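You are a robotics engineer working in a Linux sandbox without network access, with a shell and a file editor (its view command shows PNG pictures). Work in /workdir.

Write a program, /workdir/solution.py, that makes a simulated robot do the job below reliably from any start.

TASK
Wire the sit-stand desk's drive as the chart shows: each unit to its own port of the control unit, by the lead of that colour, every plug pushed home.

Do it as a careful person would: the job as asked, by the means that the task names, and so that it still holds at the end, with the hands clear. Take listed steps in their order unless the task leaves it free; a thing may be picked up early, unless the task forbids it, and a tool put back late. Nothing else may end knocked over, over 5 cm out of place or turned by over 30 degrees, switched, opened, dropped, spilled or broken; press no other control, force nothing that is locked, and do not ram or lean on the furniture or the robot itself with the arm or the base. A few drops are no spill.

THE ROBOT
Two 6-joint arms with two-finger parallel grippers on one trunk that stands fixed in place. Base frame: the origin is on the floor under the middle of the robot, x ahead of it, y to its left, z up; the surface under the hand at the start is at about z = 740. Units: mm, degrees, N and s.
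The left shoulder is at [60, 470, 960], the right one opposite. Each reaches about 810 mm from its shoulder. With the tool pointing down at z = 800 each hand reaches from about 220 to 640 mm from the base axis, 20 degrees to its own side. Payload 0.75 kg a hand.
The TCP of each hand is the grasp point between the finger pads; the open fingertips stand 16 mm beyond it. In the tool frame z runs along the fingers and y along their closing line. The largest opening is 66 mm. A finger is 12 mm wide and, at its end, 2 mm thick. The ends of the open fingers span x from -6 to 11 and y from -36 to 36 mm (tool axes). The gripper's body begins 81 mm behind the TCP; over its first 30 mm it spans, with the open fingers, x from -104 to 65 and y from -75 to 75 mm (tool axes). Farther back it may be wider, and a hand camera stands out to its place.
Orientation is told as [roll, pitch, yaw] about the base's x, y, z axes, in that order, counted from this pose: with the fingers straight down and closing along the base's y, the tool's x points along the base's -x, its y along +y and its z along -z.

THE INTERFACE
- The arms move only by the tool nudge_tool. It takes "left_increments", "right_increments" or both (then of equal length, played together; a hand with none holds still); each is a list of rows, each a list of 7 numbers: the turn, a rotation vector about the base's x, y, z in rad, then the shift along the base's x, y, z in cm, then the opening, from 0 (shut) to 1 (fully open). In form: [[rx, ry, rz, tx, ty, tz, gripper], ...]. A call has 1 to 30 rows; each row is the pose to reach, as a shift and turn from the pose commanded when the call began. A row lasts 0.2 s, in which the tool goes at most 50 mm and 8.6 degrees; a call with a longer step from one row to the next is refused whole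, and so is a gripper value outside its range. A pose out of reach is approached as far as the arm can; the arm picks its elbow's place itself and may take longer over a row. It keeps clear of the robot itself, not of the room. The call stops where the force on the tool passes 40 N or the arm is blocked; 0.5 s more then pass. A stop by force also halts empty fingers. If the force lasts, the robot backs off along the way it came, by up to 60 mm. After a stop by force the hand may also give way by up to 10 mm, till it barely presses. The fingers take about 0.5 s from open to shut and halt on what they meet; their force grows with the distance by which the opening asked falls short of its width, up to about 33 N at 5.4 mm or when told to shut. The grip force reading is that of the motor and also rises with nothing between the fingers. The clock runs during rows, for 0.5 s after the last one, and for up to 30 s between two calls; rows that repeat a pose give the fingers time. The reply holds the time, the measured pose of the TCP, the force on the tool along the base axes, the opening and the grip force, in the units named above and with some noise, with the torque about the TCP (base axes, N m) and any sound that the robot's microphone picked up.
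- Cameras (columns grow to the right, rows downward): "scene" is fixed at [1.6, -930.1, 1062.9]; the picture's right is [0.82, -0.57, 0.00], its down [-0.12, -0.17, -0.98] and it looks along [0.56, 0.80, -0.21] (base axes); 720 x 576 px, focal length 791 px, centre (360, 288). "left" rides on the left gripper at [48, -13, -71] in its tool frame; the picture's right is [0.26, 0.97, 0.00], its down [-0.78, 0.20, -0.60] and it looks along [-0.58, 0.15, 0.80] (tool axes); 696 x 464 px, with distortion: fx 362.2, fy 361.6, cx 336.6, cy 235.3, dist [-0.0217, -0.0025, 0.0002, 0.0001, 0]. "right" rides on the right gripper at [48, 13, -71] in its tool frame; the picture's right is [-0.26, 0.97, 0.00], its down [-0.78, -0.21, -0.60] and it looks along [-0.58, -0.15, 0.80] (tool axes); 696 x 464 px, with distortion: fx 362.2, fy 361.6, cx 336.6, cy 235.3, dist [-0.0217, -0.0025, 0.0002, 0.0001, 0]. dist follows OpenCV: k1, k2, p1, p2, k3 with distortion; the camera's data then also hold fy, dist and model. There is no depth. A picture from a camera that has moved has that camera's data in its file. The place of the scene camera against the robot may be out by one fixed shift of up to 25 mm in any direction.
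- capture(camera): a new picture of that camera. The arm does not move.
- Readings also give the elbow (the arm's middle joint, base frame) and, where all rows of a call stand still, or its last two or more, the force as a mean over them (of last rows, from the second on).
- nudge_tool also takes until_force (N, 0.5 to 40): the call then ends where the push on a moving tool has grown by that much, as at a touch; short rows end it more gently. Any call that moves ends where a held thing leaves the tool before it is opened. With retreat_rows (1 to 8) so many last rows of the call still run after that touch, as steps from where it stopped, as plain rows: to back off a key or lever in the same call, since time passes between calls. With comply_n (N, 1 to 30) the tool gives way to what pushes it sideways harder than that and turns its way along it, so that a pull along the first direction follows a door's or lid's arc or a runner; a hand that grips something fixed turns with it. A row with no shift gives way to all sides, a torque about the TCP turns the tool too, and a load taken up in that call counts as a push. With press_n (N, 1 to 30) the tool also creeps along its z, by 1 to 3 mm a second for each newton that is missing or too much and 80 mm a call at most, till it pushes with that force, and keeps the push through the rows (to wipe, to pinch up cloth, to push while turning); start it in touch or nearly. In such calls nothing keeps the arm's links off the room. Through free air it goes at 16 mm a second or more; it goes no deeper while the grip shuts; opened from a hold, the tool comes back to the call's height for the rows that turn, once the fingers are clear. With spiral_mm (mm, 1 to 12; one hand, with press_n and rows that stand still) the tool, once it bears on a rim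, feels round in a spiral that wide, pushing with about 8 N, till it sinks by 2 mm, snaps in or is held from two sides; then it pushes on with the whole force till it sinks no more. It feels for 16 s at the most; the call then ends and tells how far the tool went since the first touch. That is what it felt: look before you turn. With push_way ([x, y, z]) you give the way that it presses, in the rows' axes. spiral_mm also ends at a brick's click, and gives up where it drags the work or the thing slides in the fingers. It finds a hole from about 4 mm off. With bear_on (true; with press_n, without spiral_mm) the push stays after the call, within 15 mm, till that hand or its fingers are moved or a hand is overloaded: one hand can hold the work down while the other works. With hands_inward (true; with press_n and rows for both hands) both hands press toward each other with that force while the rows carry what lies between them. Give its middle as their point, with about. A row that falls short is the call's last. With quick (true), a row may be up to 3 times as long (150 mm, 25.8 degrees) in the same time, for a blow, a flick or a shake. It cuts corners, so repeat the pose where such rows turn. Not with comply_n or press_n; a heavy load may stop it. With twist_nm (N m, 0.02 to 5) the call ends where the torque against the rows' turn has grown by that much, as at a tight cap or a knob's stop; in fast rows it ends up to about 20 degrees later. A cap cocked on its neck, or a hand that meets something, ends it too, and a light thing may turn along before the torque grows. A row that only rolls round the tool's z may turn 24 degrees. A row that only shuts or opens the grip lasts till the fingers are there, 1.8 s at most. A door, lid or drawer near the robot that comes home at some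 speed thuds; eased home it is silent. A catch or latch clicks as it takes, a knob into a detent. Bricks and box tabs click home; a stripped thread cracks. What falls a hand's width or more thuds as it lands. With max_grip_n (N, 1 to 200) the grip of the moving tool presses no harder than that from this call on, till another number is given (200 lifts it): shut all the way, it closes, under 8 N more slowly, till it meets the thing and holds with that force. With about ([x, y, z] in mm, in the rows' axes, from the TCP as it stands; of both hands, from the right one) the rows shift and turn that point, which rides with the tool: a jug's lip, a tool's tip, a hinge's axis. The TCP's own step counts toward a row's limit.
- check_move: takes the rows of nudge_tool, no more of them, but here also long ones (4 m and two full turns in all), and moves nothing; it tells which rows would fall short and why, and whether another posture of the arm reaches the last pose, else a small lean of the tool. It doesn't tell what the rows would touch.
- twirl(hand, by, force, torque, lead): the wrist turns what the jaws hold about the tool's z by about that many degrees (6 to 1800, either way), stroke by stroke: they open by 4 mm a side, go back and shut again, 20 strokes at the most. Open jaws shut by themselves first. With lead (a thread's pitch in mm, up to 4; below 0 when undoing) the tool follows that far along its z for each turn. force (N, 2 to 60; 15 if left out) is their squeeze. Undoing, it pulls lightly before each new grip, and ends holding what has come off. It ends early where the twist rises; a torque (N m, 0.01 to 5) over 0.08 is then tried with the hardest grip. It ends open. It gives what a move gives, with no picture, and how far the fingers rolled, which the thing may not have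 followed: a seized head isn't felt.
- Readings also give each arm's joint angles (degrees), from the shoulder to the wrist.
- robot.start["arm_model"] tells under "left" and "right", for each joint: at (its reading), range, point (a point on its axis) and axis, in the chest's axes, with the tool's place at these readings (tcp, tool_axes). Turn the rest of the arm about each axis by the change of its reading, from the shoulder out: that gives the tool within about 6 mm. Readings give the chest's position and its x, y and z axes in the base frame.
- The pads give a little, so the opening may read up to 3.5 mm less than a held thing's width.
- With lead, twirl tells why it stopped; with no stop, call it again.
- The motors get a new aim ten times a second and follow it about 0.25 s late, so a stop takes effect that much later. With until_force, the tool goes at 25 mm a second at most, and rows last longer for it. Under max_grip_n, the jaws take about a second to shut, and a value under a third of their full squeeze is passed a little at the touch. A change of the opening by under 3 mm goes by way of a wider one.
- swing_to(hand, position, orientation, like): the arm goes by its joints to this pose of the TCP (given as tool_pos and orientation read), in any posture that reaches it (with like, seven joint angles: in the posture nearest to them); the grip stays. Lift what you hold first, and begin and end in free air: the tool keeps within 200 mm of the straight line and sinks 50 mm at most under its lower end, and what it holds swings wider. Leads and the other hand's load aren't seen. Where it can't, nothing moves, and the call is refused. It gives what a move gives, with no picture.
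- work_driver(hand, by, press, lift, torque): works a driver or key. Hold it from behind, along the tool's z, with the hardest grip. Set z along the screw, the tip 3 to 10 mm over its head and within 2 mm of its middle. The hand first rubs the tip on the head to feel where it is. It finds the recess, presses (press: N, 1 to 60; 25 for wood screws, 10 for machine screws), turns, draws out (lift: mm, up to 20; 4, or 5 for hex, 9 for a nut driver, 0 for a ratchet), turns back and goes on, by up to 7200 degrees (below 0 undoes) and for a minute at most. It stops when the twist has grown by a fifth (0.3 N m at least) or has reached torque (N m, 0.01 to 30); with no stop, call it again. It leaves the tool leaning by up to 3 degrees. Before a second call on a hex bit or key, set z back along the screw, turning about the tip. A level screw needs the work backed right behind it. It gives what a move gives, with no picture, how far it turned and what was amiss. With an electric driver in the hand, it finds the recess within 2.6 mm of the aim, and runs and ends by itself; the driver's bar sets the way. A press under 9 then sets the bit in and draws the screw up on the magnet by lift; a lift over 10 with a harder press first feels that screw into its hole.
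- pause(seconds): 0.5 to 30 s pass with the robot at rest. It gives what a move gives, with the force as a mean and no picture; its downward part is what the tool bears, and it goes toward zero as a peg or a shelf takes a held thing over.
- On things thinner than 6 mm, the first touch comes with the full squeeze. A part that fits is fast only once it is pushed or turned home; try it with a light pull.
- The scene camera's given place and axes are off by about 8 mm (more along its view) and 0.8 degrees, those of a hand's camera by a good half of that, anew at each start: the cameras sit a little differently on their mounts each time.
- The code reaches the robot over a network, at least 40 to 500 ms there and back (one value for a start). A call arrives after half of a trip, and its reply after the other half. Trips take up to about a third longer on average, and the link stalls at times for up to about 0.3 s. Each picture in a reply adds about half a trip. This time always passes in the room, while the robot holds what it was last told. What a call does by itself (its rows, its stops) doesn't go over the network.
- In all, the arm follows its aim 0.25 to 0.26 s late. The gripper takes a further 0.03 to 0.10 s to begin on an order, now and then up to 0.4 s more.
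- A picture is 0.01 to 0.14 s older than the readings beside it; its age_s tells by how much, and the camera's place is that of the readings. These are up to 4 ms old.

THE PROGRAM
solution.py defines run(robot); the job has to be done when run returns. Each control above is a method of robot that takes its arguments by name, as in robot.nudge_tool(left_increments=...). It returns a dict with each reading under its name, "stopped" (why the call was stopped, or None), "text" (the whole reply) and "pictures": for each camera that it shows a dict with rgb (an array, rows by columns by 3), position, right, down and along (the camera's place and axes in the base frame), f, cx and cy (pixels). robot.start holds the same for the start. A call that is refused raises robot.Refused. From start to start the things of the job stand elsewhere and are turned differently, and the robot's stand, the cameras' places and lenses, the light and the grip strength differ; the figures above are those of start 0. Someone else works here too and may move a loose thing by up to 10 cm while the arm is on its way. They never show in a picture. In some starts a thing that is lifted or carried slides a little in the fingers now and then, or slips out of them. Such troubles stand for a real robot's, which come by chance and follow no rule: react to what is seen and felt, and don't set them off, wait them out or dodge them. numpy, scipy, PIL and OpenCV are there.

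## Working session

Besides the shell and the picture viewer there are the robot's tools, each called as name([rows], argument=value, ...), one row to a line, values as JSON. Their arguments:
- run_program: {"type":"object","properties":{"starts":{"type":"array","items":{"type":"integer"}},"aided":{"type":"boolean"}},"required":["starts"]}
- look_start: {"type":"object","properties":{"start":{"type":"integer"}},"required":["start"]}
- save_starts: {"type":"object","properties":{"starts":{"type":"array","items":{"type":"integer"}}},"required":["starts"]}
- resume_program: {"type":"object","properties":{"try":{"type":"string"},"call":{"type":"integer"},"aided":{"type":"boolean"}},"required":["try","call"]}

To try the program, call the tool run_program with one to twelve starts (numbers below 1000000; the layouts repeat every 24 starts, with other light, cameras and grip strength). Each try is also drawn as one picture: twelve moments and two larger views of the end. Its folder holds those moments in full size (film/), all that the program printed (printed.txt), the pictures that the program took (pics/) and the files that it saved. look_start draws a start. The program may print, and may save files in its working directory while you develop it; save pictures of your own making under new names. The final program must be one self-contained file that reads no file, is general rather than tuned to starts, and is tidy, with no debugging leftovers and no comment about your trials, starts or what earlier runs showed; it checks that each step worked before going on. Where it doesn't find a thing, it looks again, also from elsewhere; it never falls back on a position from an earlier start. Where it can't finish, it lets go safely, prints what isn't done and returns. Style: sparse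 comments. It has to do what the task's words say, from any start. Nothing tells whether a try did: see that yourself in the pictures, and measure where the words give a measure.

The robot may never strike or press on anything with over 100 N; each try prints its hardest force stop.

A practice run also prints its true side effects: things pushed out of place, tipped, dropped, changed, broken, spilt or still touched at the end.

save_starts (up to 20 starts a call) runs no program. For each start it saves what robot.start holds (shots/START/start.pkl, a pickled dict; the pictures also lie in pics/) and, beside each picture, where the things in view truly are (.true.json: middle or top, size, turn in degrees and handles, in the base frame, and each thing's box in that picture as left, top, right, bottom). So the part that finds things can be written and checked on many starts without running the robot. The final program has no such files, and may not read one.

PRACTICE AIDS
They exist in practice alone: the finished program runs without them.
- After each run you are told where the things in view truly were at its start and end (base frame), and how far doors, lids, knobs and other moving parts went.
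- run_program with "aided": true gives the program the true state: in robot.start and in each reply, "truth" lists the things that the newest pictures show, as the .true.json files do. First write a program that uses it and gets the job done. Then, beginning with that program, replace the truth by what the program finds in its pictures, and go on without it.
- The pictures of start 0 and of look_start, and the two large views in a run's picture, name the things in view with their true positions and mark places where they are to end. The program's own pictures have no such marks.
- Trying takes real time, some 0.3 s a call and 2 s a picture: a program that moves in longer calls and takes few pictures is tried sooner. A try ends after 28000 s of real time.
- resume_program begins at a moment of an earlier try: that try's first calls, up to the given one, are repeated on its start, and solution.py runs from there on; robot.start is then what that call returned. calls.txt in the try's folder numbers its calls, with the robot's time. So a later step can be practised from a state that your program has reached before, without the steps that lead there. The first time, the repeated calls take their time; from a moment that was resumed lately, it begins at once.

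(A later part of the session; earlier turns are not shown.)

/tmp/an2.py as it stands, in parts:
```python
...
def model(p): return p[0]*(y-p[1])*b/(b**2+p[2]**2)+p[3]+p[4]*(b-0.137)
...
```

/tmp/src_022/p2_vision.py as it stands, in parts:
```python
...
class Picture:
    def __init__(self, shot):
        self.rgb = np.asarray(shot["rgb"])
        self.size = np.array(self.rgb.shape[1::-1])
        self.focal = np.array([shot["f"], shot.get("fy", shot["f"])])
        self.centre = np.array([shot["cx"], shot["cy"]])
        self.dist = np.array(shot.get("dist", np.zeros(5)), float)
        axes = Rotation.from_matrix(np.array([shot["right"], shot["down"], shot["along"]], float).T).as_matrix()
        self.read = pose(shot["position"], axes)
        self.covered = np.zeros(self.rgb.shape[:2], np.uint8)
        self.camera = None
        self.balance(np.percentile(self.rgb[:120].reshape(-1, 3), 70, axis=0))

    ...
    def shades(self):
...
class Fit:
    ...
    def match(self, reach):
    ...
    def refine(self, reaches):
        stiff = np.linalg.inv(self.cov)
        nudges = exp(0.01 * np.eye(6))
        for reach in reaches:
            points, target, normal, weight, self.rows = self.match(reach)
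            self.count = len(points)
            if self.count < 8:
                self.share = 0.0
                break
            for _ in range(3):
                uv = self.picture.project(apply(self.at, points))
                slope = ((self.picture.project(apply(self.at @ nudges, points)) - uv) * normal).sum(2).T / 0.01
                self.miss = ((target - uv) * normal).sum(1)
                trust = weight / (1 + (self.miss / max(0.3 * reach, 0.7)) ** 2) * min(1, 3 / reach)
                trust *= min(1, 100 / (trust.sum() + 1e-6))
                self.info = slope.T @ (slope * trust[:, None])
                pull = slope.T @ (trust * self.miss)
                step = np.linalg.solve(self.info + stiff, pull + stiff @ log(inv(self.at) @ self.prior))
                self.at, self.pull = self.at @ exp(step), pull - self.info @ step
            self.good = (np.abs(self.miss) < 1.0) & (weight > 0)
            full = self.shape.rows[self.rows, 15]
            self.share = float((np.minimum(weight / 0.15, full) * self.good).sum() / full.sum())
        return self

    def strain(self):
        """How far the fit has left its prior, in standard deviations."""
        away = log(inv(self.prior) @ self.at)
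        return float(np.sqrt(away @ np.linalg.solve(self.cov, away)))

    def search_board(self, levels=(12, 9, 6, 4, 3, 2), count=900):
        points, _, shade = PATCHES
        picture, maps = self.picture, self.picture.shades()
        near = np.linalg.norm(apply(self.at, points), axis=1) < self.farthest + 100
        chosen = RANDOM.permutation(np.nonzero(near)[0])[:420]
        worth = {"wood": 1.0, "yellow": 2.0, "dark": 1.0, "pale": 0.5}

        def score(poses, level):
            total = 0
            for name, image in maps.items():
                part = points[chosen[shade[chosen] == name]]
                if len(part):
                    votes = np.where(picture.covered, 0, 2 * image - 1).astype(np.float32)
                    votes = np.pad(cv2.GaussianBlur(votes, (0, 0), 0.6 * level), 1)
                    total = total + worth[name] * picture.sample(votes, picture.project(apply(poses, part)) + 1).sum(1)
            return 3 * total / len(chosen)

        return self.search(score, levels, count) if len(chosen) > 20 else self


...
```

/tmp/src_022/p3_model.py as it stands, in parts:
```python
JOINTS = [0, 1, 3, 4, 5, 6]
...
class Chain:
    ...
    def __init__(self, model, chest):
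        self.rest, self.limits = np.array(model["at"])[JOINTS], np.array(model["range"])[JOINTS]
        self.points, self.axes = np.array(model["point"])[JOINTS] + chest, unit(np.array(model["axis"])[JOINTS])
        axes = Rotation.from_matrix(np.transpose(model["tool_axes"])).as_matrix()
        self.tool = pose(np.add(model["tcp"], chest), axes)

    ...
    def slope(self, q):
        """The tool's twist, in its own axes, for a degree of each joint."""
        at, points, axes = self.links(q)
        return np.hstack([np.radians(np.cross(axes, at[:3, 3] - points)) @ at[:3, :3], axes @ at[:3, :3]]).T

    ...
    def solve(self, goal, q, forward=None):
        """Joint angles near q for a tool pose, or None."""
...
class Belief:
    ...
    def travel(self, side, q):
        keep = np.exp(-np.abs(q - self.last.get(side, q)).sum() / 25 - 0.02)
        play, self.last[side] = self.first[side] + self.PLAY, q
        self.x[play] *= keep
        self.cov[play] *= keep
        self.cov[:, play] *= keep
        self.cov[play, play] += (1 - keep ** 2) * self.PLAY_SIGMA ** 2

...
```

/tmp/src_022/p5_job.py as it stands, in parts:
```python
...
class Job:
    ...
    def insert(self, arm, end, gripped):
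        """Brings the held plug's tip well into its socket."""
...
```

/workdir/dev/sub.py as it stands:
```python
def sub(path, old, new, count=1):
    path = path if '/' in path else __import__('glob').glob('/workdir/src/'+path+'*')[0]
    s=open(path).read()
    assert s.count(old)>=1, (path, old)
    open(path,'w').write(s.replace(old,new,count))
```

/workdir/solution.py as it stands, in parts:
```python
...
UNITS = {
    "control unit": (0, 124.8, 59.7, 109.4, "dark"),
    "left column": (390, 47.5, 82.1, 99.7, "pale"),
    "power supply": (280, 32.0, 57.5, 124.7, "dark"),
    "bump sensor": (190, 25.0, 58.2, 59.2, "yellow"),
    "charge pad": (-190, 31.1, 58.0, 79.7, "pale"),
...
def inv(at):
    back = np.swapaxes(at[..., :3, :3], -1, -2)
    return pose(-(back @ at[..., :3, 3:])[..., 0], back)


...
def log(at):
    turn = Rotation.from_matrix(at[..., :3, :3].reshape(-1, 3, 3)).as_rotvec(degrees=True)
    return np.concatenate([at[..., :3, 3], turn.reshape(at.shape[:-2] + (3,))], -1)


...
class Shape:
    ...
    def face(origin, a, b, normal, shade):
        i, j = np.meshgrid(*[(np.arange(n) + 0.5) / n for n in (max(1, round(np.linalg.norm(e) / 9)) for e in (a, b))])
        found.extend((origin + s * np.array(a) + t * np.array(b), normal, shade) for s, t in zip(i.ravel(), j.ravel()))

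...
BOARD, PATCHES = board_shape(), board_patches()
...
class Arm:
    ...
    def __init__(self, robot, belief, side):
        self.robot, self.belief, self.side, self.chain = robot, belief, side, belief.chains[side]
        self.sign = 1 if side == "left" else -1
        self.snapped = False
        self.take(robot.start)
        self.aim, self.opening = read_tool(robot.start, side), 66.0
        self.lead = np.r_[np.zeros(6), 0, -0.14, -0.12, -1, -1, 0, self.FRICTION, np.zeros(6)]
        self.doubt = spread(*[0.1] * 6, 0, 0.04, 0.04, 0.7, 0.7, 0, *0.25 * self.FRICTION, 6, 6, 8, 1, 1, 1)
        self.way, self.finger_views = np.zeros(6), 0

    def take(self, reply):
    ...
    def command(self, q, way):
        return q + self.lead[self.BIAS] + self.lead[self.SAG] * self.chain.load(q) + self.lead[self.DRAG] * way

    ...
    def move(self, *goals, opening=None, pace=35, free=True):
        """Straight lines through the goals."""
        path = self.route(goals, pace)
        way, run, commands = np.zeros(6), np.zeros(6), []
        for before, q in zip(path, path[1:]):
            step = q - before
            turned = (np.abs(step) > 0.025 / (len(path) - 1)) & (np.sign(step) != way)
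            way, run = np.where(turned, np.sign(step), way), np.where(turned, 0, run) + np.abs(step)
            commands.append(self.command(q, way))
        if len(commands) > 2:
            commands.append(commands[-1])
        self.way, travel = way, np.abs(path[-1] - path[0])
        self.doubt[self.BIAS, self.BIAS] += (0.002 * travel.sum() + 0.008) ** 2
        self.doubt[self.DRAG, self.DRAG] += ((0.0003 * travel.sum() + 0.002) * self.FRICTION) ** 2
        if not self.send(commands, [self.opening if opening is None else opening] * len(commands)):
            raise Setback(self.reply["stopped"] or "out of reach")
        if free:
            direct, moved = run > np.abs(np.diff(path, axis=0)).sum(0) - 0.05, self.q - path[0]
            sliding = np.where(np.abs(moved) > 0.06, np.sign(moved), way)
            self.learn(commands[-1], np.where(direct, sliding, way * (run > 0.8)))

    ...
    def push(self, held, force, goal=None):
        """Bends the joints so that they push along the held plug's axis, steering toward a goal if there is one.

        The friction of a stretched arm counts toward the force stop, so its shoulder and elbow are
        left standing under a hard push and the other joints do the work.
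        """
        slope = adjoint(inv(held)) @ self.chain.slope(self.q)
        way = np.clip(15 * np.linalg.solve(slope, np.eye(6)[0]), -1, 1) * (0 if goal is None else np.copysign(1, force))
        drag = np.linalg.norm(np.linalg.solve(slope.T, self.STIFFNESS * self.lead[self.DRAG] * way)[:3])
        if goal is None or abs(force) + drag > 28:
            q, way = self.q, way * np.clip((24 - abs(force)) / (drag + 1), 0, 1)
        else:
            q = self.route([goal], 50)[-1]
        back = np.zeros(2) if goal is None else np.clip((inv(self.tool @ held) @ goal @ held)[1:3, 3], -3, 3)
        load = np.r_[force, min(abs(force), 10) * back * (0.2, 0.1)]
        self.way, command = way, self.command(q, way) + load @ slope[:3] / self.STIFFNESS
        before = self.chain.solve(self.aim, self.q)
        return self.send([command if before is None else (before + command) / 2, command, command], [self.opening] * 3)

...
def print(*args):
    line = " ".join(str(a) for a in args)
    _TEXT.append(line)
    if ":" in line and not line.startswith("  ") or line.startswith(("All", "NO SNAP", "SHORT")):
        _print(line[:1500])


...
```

```bash
cd /workdir && ./build.sh final && cat build.sh && sed -n 1,285p solution.py
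```

```text
1468 solution.py
#!/bin/sh
cd /workdir
if [ "$1" = final ]; then cat src/p*.py | grep -v '  #D$' > solution.py
else cat src/p*.py dev/debug_tail.py > solution.py; fi
python3 -m py_compile solution.py && wc -l solution.py
"""Wires the sit-stand desk's drive: six leads, twelve plugs.

Places are kept in the frame of the board that carries the units: its origin is on the table
under the middle of the control unit's front, x runs into the units, y to the left, z up.
Poses are 4 x 4 matrices in mm; a twist is a shift in mm and a rotation vector in degrees.
"""
import functools

import cv2
import numpy as np
from scipy.optimize import linear_sum_assignment
from scipy.spatial.transform import Rotation

DOWN = np.diag([-1.0, 1.0, -1.0])
SOCKET_Z, TABLE_Z = 42.0, -1.2

# name: middle y, half width, top z, depth, shade
UNITS = {
    "control unit": (0, 124.8, 59.7, 109.4, "dark"),
    "left column": (390, 47.5, 82.1, 99.7, "pale"),
    "power supply": (280, 32.0, 57.5, 124.7, "dark"),
    "bump sensor": (190, 25.0, 58.2, 59.2, "yellow"),
    "charge pad": (-190, 31.1, 58.0, 79.7, "pale"),
    "keypad": (-280, 28.9, 57.4, 129.1, "dark"),
    "right column": (-390, 47.5, 82.1, 99.7, "pale"),
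}

# unit, colour of its lead, port of the control unit, y of that port
CHART = [
    ("left column", "black", "M1", 60),
    ("power supply", "red", "DC", 100),
    ("bump sensor", "yellow", "SENSE", 20),
    ("charge pad", "white", "USB", -20),
    ("keypad", "blue", "KEYS", -100),
    ("right column", "black", "M2", -60),
]

# colour: body (length, width, height), tip (length, width, height), half size of the socket's rim
PLUGS = {
    "black": ((28, 20, 16), (11, 13.8, 9.6), (7.92, 5.63)),
    "red": ((28, 17, 13), (9, 5.5, 5.5), (3.43, 3.43)),
    "yellow": ((28, 17, 13), (11.5, 11.3, 7.6), (6.9, 4.95)),
    "blue": ((28, 17, 13), (11.5, 11.3, 7.6), (6.9, 4.95)),
    "white": ((28, 17, 13), (11, 11.5, 4.5), (7.01, 3.22)),
}
BOOT = (11.0, 4.4, 2.8)
MIDDLE = np.array([-14.0, 0.0, 0.0])


def pose(place=(0, 0, 0), axes=np.eye(3)):
    axes = np.asarray(axes, float)
    out = np.zeros(np.broadcast_shapes(axes.shape[:-2], np.shape(place)[:-1]) + (4, 4))
    out[..., :3, :3], out[..., :3, 3], out[..., 3, 3] = axes, place, 1
    return out


def euler(roll=0.0, pitch=0.0, yaw=0.0):
    return Rotation.from_euler("xyz", [roll, pitch, yaw], degrees=True).as_matrix()


def angles(at):
    return Rotation.from_matrix(at[:3, :3]).as_euler("xyz", degrees=True)


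def inv(at):
    back = np.swapaxes(at[..., :3, :3], -1, -2)
    return pose(-(back @ at[..., :3, 3:])[..., 0], back)


def exp(twist):
    twist = np.asarray(twist, float)
    turn = Rotation.from_rotvec(np.radians(twist[..., 3:]).reshape(-1, 3)).as_matrix()
    return pose(twist[..., :3], turn.reshape(twist.shape[:-1] + (3, 3)))


def log(at):
    turn = Rotation.from_matrix(at[..., :3, :3].reshape(-1, 3, 3)).as_rotvec(degrees=True)
    return np.concatenate([at[..., :3, 3], turn.reshape(at.shape[:-2] + (3,))], -1)


def adjoint(at):
    axes, (x, y, z) = at[:3, :3], np.radians(at[:3, 3])
    lever = np.array([[0, -z, y], [z, 0, -x], [-y, x, 0]])
    return np.block([[axes, lever @ axes], [np.zeros((3, 3)), axes]])


def apply(at, points):
    return np.asarray(points, float) @ np.swapaxes(at[..., :3, :3], -1, -2) + (
        at[..., None, :3, 3] if at.ndim > 2 else at[:3, 3])


def shifted(at, x=0.0, y=0.0, z=0.0):
    return pose((x, y, z)) @ at


def blend(a, b, share):
    turn = Rotation.from_matrix(b[:3, :3] @ a[:3, :3].T).as_rotvec()
    return pose(a[:3, 3] + share * (b[:3, 3] - a[:3, 3]), Rotation.from_rotvec(share * turn).as_matrix() @ a[:3, :3])


def apart(a, b):
    twist = log(inv(a) @ b)
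    return np.linalg.norm(twist[:3]), np.linalg.norm(twist[3:])


def middle(plug):
    return apply(plug, MIDDLE)


def unit(v):
    return v / (np.linalg.norm(v, axis=-1, keepdims=True) + 1e-9)


def spread(*sigmas):
    return np.diag(np.square(np.array(sigmas, float)))


def corners(low, high):
    return np.array([(x, y, z) for x in (low[0], high[0]) for y in (low[1], high[1]) for z in (low[2], high[2])], float)


STEP, RIM, OUTLINE = 0, 1, 2


class Shape:
    """Sample points on the edges of rounded boxes, rods and drawn lines."""

    def __init__(self):
        self.rows, self.solids = np.zeros((0, 16)), np.zeros((0, 2, 3))

    def add(self, points, along, u=(0, 0, 0), v=(0, 0, 0), radius=0.0, side=0, kind=STEP, weight=1.0):
        rows = np.zeros((len(points), 16))
        rows[:, :3], rows[:, 3:6], rows[:, 6:9], rows[:, 9:12] = points, along, u, v
        rows[:, 12], rows[:, 13:] = radius, (side, kind, weight)
        self.rows = np.vstack([self.rows, rows])

    def solid(self, low, high, inset):
        self.solids = np.concatenate([self.solids, [[np.add(low, inset), np.subtract(high, inset)]]])

    def line(self, a, b, count, **how):
        a, b = np.array(a, float), np.array(b, float)
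        self.add(a + (np.arange(count)[:, None] + 0.5) / count * (b - a), unit(b - a), **how)

    def box(self, low, high, radius, counts, **how):
        inner, axes = np.array([np.add(low, radius), np.subtract(high, radius)], float), np.eye(3)
        for k, i, j in ((0, 1, 2), (1, 0, 2), (2, 0, 1)):
            for si, sj in ((0, 0), (0, 1), (1, 0), (1, 1)):
                ends = inner.copy()
                ends[:, i], ends[:, j] = inner[si, i], inner[sj, j]
                self.line(*ends, counts[k], u=axes[i] * (2 * si - 1), v=axes[j] * (2 * sj - 1), radius=radius, **how)
        self.solid(low, high, 0.5 * radius + 0.05)

    def rod(self, x0, x1, r0, r1, count, **how):
        radius = r0 + (np.arange(count) + 0.5) / count * (r1 - r0)
        for side in (-1, 1):
            self.line((x0, 0, 0), (x1, 0, 0), count, radius=radius, side=side, **how)

    def edges(self, eye):
        """What shows from the eye: points, directions, outward normals, kinds, weights, row numbers."""
        base, along, u, v = (self.rows[:, k:k + 3] for k in (0, 3, 6, 9))
        radius, side, kind, weight = self.rows[:, 12:].T
        sight = eye - base
        a, b = (sight * u).sum(1), (sight * v).sum(1)
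        rounded = np.abs(v).sum(1) > 0
        crease = rounded & (a > 0) & (b > 0)
        out = unit(np.where(crease[:, None], u + v, np.abs(b)[:, None] * u + np.abs(a)[:, None] * v))
        out = np.where(side[:, None] != 0, side[:, None] * unit(np.cross(along, sight)), out)
        points = base + radius[:, None] * out
        ray = eye - points
        ray[np.abs(ray) < 1e-9] = 1e-9
        hits = (self.solids[None] - points[:, None, None]) / ray[:, None, None]
        enter, leave = hits.min(2).max(2), hits.max(2).min(2)
        hidden = ((enter < leave) & (leave > 0) & (enter < 1)).any(1) | (rounded & (a < 0) & (b < 0))
        keep = np.nonzero(~hidden)[0]
        kind, weight = np.where(crease, STEP, kind), np.where(crease, 0.15, 1) * weight
        return points[keep], along[keep], out[keep], kind[keep], weight[keep], keep


def sockets():
    """Every socket: its name, its y, the colour of its lead and the unit that has it."""
    for name, colour, port, y in CHART:
        yield port, y, colour, "control unit"
        yield name, UNITS[name][0], colour, name


def board_shape():
    shape = Shape()
    shape.solid((-2, -460, -5), (120, 460, 12), 0.6)
    shape.line((-2.0, -457, 0.8), (-2.0, 457, 0.8), 180)
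    shape.line((-2.1, -457, 10.6), (-2.1, 457, 10.6), 180, weight=0.2)
    for y in (-459.5, 459.5):
        shape.line((2, y, 11.8), (110, y, 11.8), 20, weight=0.5)
    for y, half, top, depth, _ in UNITS.values():
        counts = [int(size / 4) - 1 for size in (depth, 2 * half, top - 12)]
        shape.box((0, y - half, 12), (depth, y + half, top), 3.3, counts)
    for _, y, colour, owner in sockets():
        dark = UNITS[owner][4] == "dark"
        w, h = np.array(PLUGS[colour][2]) - (0 if dark else 0.43)
        how = dict(kind=RIM if dark else STEP, weight=2.0)
        if colour == "red":
            c, s = np.cos(np.arange(16) * np.pi / 8), np.sin(np.arange(16) * np.pi / 8)
            shape.add(np.c_[0 * c, y + w * c, SOCKET_Z + w * s], np.c_[0 * c, -s, c], **how)
            continue
        for k in (-1, 1):
            shape.line((0, y - w + 1, SOCKET_Z + k * h), (0, y + w - 1, SOCKET_Z + k * h), 6, **how)
            shape.line((0, y + k * w, SOCKET_Z - h + 1), (0, y + k * w, SOCKET_Z + h - 1), 4, **how)
    return shape


def board_patches():
    """Points on the faces of the board and units, with the faces' normals and shades."""
    found = []

    def face(origin, a, b, normal, shade):
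        i, j = np.meshgrid(*[(np.arange(n) + 0.5) / n for n in (max(1, round(np.linalg.norm(e) / 9)) for e in (a, b))])
        found.extend((origin + s * np.array(a) + t * np.array(b), normal, shade) for s, t in zip(i.ravel(), j.ravel()))

    face((-2, -460, 0), (0, 920, 0), (0, 0, 12), (-1, 0, 0), "wood")
    sides = sorted([-460, 460] + [y + k * half for y, half, *_ in UNITS.values() for k in (-1, 1)])
    for low, high in zip(sides[::2], sides[1::2]):
        face((0, low, 12), (0, high - low, 0), (36, 0, 0), (0, 0, 1), "wood")
    face((-22, -480, 0), (0, 960, 0), (18, 0, 0), (0, 0, 1), "pale")
    for y, half, top, depth, shade in UNITS.values():
        face((0, y - half, 12), (0, 2 * half, 0), (0, 0, top - 12), (-1, 0, 0), shade)
        face((0, y - half, top), (0, 2 * half, 0), (54, 0, 0), (0, 0, 1), shade)
    return [np.array(column) for column in zip(*found)]


def plug_shape(colour, seated=False):
    """The plug's frame: origin in the middle of the body's front, x along the tip, z up."""
    (length, width, height), (tip, tip_w, tip_h), _ = PLUGS[colour]
    shape = Shape()
    shape.box((-length, -width / 2, -height / 2), (0, width / 2, height / 2), 1.8, (12, 10, 6), kind=OUTLINE)
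    shape.rod(-length - BOOT[0], -length, BOOT[2], BOOT[1], 6, kind=OUTLINE, weight=0.6)
    shape.solid((-length - 25, -3.6, -3.6), (-length, 3.6, 3.6), 0)
    shape.rows = shape.rows[~((shape.rows[:, 13] == 0) & (shape.rows[:, 0] < -length))]
    if seated:
        return shape
    if colour == "red":
        shape.rod(0, tip - 2, tip_w / 2, tip_w / 2, 4, weight=0.4)
    else:
        shape.box((-1, -tip_w / 2, -tip_h / 2), (tip, tip_w / 2, tip_h / 2), 0.4, (5, 6, 3), weight=0.5)
    return shape


def plug_hull(colour):
    (length, width, height), (tip, tip_w, tip_h), _ = PLUGS[colour]
    return [corners((-length, -width / 2, -height / 2), (0, width / 2, height / 2)),
            corners((0, -tip_w / 2, -tip_h / 2), (tip, tip_w / 2, tip_h / 2)),
            corners((-length - 25, -4, -4), (-length, 4, 4))]


# Outline of a finger in tool axes, y counted from its pad: back edge, end, front edge.
FINGER = np.array([(17.2, 15.6, -20), (9.8, 1.4, 14.8), (11.6, 0.1, 13.5), (0.6, 0.0, 13.0), (-12.2, 3.4, -25)])
FINGERTIP = np.array([6.0, 0.0, 14.0])


def finger_shape(gap):
    shape = Shape()
    for side in (-1, 1):
        p = (FINGER + (0, gap / 2, 0)) * (1, side, 1)
        for a, b, count, weight in ((p[0], p[1], 30, 1), (p[2], p[3], 16, 3), (p[3], p[4], 40, 0.7)):
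            shape.line(a + 0.05 * (b - a), b - 0.05 * (b - a), count, side=side, kind=OUTLINE, weight=weight)
    return shape


def finger_hulls(gap):
    blade = np.vstack([FINGER, [(20, 21, -33), (-24, 6.5, -60), (-10, 30, -60), (18, 5, -33)]])
    knuckle = corners((-10, 7, -62), (14, 30, -34)).tolist() + corners((14, 7, -62), (27, 30, -41)).tolist()
    return [(np.array(part) + (0, gap / 2, 0)) * (1, side, 1) for side in (-1, 1) for part in (blade, knuckle)]


def hand_points(gap):
    """Points all over the fingers and the face of the gripper's body."""
    shares = np.linspace(0, 1, 9)[:, None, None, None]
    hulls = finger_hulls(gap) + [corners((-104, -75, -81), (65, 75, -81))[::2]]
    return np.vstack([(hull + shares * (hull[:, None] - hull)).reshape(-1, 3) for hull in hulls])


BOARD, PATCHES = board_shape(), board_patches()
PLUG_SHAPES, SEATED_SHAPES = ({colour: plug_shape(colour, seated) for colour in PLUGS} for seated in (False, True))


# How each colour stands out from the table, as weights on the square roots of red, green and blue.
TINTS = {
```

```bash
cd /workdir && grep -n "print(\|open(\|#D\|pickle" solution.py; echo; grep -n "#" solution.py; awk 'length>120' solution.py | wc -l; python3 -m pyflakes solution.py 2>&1 | head; python3 - <<'EOF'
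import ast,re,collections
src=open('/workdir/solution.py').read(); t=ast.parse(src)
names=collections.Counter(re.findall(r'[A-Za-z_]\w*',src))
defs=[n.name for n in ast.walk(t) if isinstance(n,(ast.FunctionDef,ast.ClassDef))]
print('unused defs',[d for d in defs if names[d]<2 and not d.startswith('__')])
st=collections.Counter();ld=collections.Counter()
for n in ast.walk(t):
    if isinstance(n,ast.Attribute): (st if isinstance(n.ctx,ast.Store) else ld)[n.attr]+=1
print('attrs never read',[a for a in st if not ld[a]])
for f in ast.walk(t):
    if isinstance(f,(ast.FunctionDef,ast.Module)):
        s={n.id for n in ast.walk(f) if isinstance(n,ast.Name) and isinstance(n.ctx,ast.Store)}|({a.arg for a in f.args.args} if isinstance(f,ast.FunctionDef) else set())
        l={n.id for n in ast.walk(f) if isinstance(n,ast.Name) and isinstance(n.ctx,ast.Load)}
        u=s-l-{'_','self'}
        if u: print(getattr(f,'name','module'),u)
EOF
```

```text
1453:                print(f"{end.name if ready else 'Looking round'}: {trouble}")
1461:        print(f"Had to stop: {trouble}")
1468:    print(f"Not plugged in: {', '.join(left)}." if left else "All twelve plugs are home.")

17:# name: middle y, half width, top z, depth, shade
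28:# unit, colour of its lead, port of the control unit, y of that port
38:# colour: body (length, width, height), tip (length, width, height), half size of the socket's rim
253:# Outline of a finger in tool axes, y counted from its pad: back edge, end, front edge.
284:# How each colour stands out from the table, as weights on the square roots of red, green and blue.
976:# Sockets by their distance from the middle, in the usual order. The short leads hang in the air
977:# once they are plugged in, so they come last; till then their plugs may wait at the places given.
1304:            # The camera looks down at a slant, so a tip that stalls late also sits higher than it seemed.
0
python3.13: No module named pyflakes
unused defs ['strain']
attrs never read ['limits', 'way']
module {'DRAG', 'AIM', 'OFFSET', 'FRICTION', 'SAG', 'PLAY_SIGMA', 'ORIGIN', 'BIAS', 'FLEX', 'STIFFNESS', 'PLAY', 'JITTER', 'MOUNT', 'SHAPE'}
board_patches {'depth'}
```

```bash
cd /workdir && python3 - <<'EOF'
import sys; sys.path.insert(0,'dev')
from sub import sub
sub('p2','''    def strain(self):
        """How far the fit has left its prior, in standard deviations."""
        away = log(inv(self.prior) @ self.at)
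        return float(np.sqrt(away @ np.linalg.solve(self.cov, away)))

''','')
sub('p2','points, _, shade = PATCHES','points, shade = PATCHES')
sub('p2','''        self.camera = None
''','''        self.camera = self.board = self.fingers = None
''')
sub('p2','''            points, target, normal, weight, self.rows = self.match(reach)
''','''            points, target, normal, weight, rows = self.match(reach)
''')
sub('p2','''                self.miss = ((target - uv) * normal).sum(1)
                trust = weight / (1 + (self.miss / max(0.3 * reach, 0.7)) ** 2) * min(1, 3 / reach)
''','''                miss = ((target - uv) * normal).sum(1)
                trust = weight / (1 + (miss / max(0.3 * reach, 0.7)) ** 2) * min(1, 3 / reach)
''')
sub('p2','pull = slope.T @ (trust * self.miss)','pull = slope.T @ (trust * miss)')
sub('p2','''            self.good = (np.abs(self.miss) < 1.0) & (weight > 0)
            full = self.shape.rows[self.rows, 15]
            self.share = float((np.minimum(weight / 0.15, full) * self.good).sum() / full.sum())
''','''            good, full = (np.abs(miss) < 1.0) & (weight > 0), self.shape.rows[rows, 15]
            self.share = float((np.minimum(weight / 0.15, full) * good).sum() / full.sum())
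''')
sub('p1','''    """Points on the faces of the board and units, with the faces' normals and shades."""''','''    """Points on the faces of the board and units, with the faces' shades."""''')
sub('p1','def face(origin, a, b, normal, shade):','def face(origin, a, b, shade):')
sub('p1','t * np.array(b), normal, shade)','t * np.array(b), shade)')
sub('p1','(0, 0, 12), (-1, 0, 0), "wood")','(0, 0, 12), "wood")')
sub('p1','(36, 0, 0), (0, 0, 1), "wood")','(36, 0, 0), "wood")')
sub('p1','(18, 0, 0), (0, 0, 1), "pale")','(18, 0, 0), "pale")')
sub('p1','''    for y, half, top, depth, shade in UNITS.values():
        face((0, y - half, 12), (0, 2 * half, 0), (0, 0, top - 12), (-1, 0, 0), shade)
        face((0, y - half, top), (0, 2 * half, 0), (54, 0, 0), (0, 0, 1), shade)
''','''    for y, half, top, _, shade in UNITS.values():
        face((0, y - half, 12), (0, 2 * half, 0), (0, 0, top - 12), shade)
        face((0, y - half, top), (0, 2 * half, 0), (54, 0, 0), shade)
''')
sub('p3','''        self.rest, self.limits = np.array(model["at"])[JOINTS], np.array(model["range"])[JOINTS]
''','''        self.rest = np.array(model["at"])[JOINTS]
''')
sub('p4','''        self.way, self.finger_views = np.zeros(6), 0
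''','''        self.finger_views = 0
''')
sub('p4','''        self.way, travel = way, np.abs(path[-1] - path[0])
        self.doubt[self.BIAS, self.BIAS] += (0.002 * travel.sum() + 0.008) ** 2
        self.doubt[self.DRAG, self.DRAG] += ((0.0003 * travel.sum() + 0.002) * self.FRICTION) ** 2
''','''        travel = np.abs(path[-1] - path[0]).sum()
        self.way = way  #D
        self.doubt[self.BIAS, self.BIAS] += (0.002 * travel + 0.008) ** 2
        self.doubt[self.DRAG, self.DRAG] += ((0.0003 * travel + 0.002) * self.FRICTION) ** 2
''')
sub('p4','''        self.way, command = way, self.command(q, way) + load @ slope[:3] / self.STIFFNESS
''','''        command = self.command(q, way) + load @ slope[:3] / self.STIFFNESS
        self.way = way  #D
''')
EOF
grep -n "\.miss\b\|\.good\b\|self\.rows\b" src/p2_vision.py src/p3_model.py src/p5_job.py; python3 dev/t_rep.py 020_start44 && ./build.sh final && sed -n '/^LEANS/,$p' solution.py | sed -n '1,20p;195,215p;275,345p'
```

```text
020_start44 l0.95/726 r0.94/730 l0.93/651 l0.83/300 r0.95/631 r0.90/681 r0.91/315 r0.92/560 r0.94/591 t 1.6 dcam [ 0. 12.  0.  0. 10.  1.  1.  0.  0.]
1462 solution.py
LEANS = (9, 12, 15, 20, 25, 30, 35, 40, 45)
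BODY_X, BOOT_X = -16, -35
MOST_FAILURES, MOST_STEPS = 9, 120
# Sockets by their distance from the middle, in the usual order. The short leads hang in the air
# once they are plugged in, so they come last; till then their plugs may wait at the places given.
ORDER = (100, 60, 20, 280, 390, 190)
SHORT = {20: 150, 190: 215}


def grip_on(colour, lean, x=BODY_X, height=1.8):
    """The tool in the frame of a plug that it holds: fingers leaning forward, their ends that high."""
    axes = euler(pitch=-lean) @ DOWN
    lowest = min((axes @ (point - FINGERTIP))[2] for point in FINGER[1:4])
    return pose(np.array([x, 0, height - PLUGS[colour][0][2] / 2 - lowest]) - axes @ FINGERTIP, axes)


def behind(lean):
    """The tool in the frame of a plug that it pushes from behind, the fingers astride the lead."""
    axes = euler(pitch=-lean) @ DOWN
    return pose(np.array([-30, 0, -1]) - axes @ FINGER[3], axes)
            raise Setback("it is out of reach")
        return max(options, key=lambda option: option[0])[1:]

    def locate(self, arm, end, grip):
        """Finds the plug afresh, from farther off if need be, and tells how far it was from where it was last seen."""
        near = shifted(drawn_back(end.level @ grip, 105), -15, z=15)
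        far = self.overview(0.5 * (end.y + near[1, 3]))
        kin = [end] + [other for other in self.loose(end.colour) if other is not end and other.at is not None]
        end.known = False
        for views, limit in (((shifted(near, z=25), near), 25 if end.colour == "black" else 200), ((far,), 200)):
            self.travel(arm, *views)
            found = [at for _, at in Plan(self.look(arm)).plugs(end.colour)]
            for other, at in pair_up(kin, found):
                if other is end and between(at, end.at) < limit:
                    moved, end.at, end.known = between(at, end.at), at, True
                    return moved
        raise Setback("it isn't where it was")

    def follow(self, arm, end):
        picture = self.look(arm)
        fit = fit_plug(picture, end.colour, inv(picture.camera) @ end.at, spread(2, 2, 0.8, 3, 1.5, 3),
        near = picture.silhouette(tool, finger_hulls(arm.gap)[2 * (arm.sign < 0):][:2], 1)

        def fitted(cov, thorough=True):
            return fit_plug(picture, end.colour, tool @ held, cov, covered=near, thorough=thorough)

        def nearer(fit):
            """The plug lies midway between the fingers, so its place across them tells how near the camera it is."""
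            place = middle(mount @ fit.at)
            sight = unit(mount[:3, 3] - place)
            return sight * np.clip(0.6 + (0.42 * arm.sign - place[1]) * sight[1] / (sight[1] ** 2 + 0.024), -2.5, 4)

        firm = max((fitted(spread(0.7, 0.4, 0.7, 0.5, 1, 0.6), thorough) for thorough in (False, True)),
                   key=lambda fit: fit.share - 0.03 * np.linalg.norm(nearer(fit)))
        loose = [fitted(spread(2.5 * k, 0.4, 1.7 * k, 0.5, 4 * k, 0.7)) for k in (1, 2, 3)]
        slid = max(loose, key=lambda fit: fit.share - 0.03 * loose.index(fit))
        if slid.share > max(firm.share + (0.03 if doubt or apart(firm.at, slid.at)[1] > 7 else 0.13), 0.45):
            firm, held = slid, mount @ slid.at
        if firm.share < 0.4:
            return held, held
        return held, shifted(mount @ firm.at, *nearer(firm))

    def press(self, arm, end, held, most):
        """Pushes along the socket, harder where it sticks, till the plug snaps. Tells whether it pushed its hardest."""
        force, arm.snapped = 0.0, False
        off = log(inv(end.socket) @ arm.tool @ held)
        for _ in range(20):
            before = off[0]
            going = arm.push(held, force, shifted(end.socket, min(before + (1.5 if force else 2.2), 3)) @ inv(held))
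            off = log(inv(end.socket) @ arm.tool @ held)
            force += 3.5 * (off[0] - before < 0.9)
            if arm.snapped or not going or force > (most if off[0] > 3 - end.tip else 8):
                break
            if off[0] > 4 or np.abs(off[1:3]).max() > 4.5:
                break
        if arm.snapped and going:
            arm.push(held, np.clip(force, 7, 14), shifted(end.socket, off[0] + 1) @ inv(held))
        arm.push(held, 0)
        end.snapped |= arm.snapped
        return off[0], force > (most if going else 12)

    def insert(self, arm, end, gripped):
        """Brings the held plug's tip well into its socket."""
        held = gripped

        def at(x):
            return shifted(end.socket, x - end.tip) @ inv(held)

        arm.move(self.lifted(arm), shifted(at(-60), z=20), shifted(at(-50), z=5), at(-42), pace=20)
        for attempt, aside in enumerate((0, 0, 1.3 * (-1) ** end.failures)):
            for steps in ((-36, -30), (-25, -20, -16, -12)):
                for x in steps:
                    arm.move(at(x), pace=7)
                gripped, held = self.check(arm, end, gripped, doubt=attempt == 1)
            held = held @ pose((-end.bias, 0, end.bias - aside))
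            for x in (-8, -5, -2):
                arm.move(at(x), pace=7)
            depth, _ = self.press(arm, end, held, 11)
            # The camera looks down at a slant, so a tip that stalls late also sits higher than it seemed.
            late = depth + end.tip - 0.9
            end.bias += 0.65 * late * (abs(late) < 4.5)
            if arm.snapped or depth > -0.7 - (end.tip + attempt) / 2:
                end.at, end.seated = shifted(end.socket, 0 if arm.snapped else -4.5), True
                return
            for force in (3, 8):
                arm.push(held, -force, shifted(end.socket, (arm.tool @ held)[0, 3] - 3) @ inv(held))
            arm.move(shifted(arm.tool, -15), at(-44), pace=5, free=False)
        raise Setback("it won't go in")

    def shove(self, arm, end):
        """Pushes a plug that stands in its socket home from behind, where it can't slide in the fingers."""
        lean = max(LEANS, key=lambda lean: self.ease(arm, end.socket @ behind(lean)) - abs(lean - 24) / 25)
```

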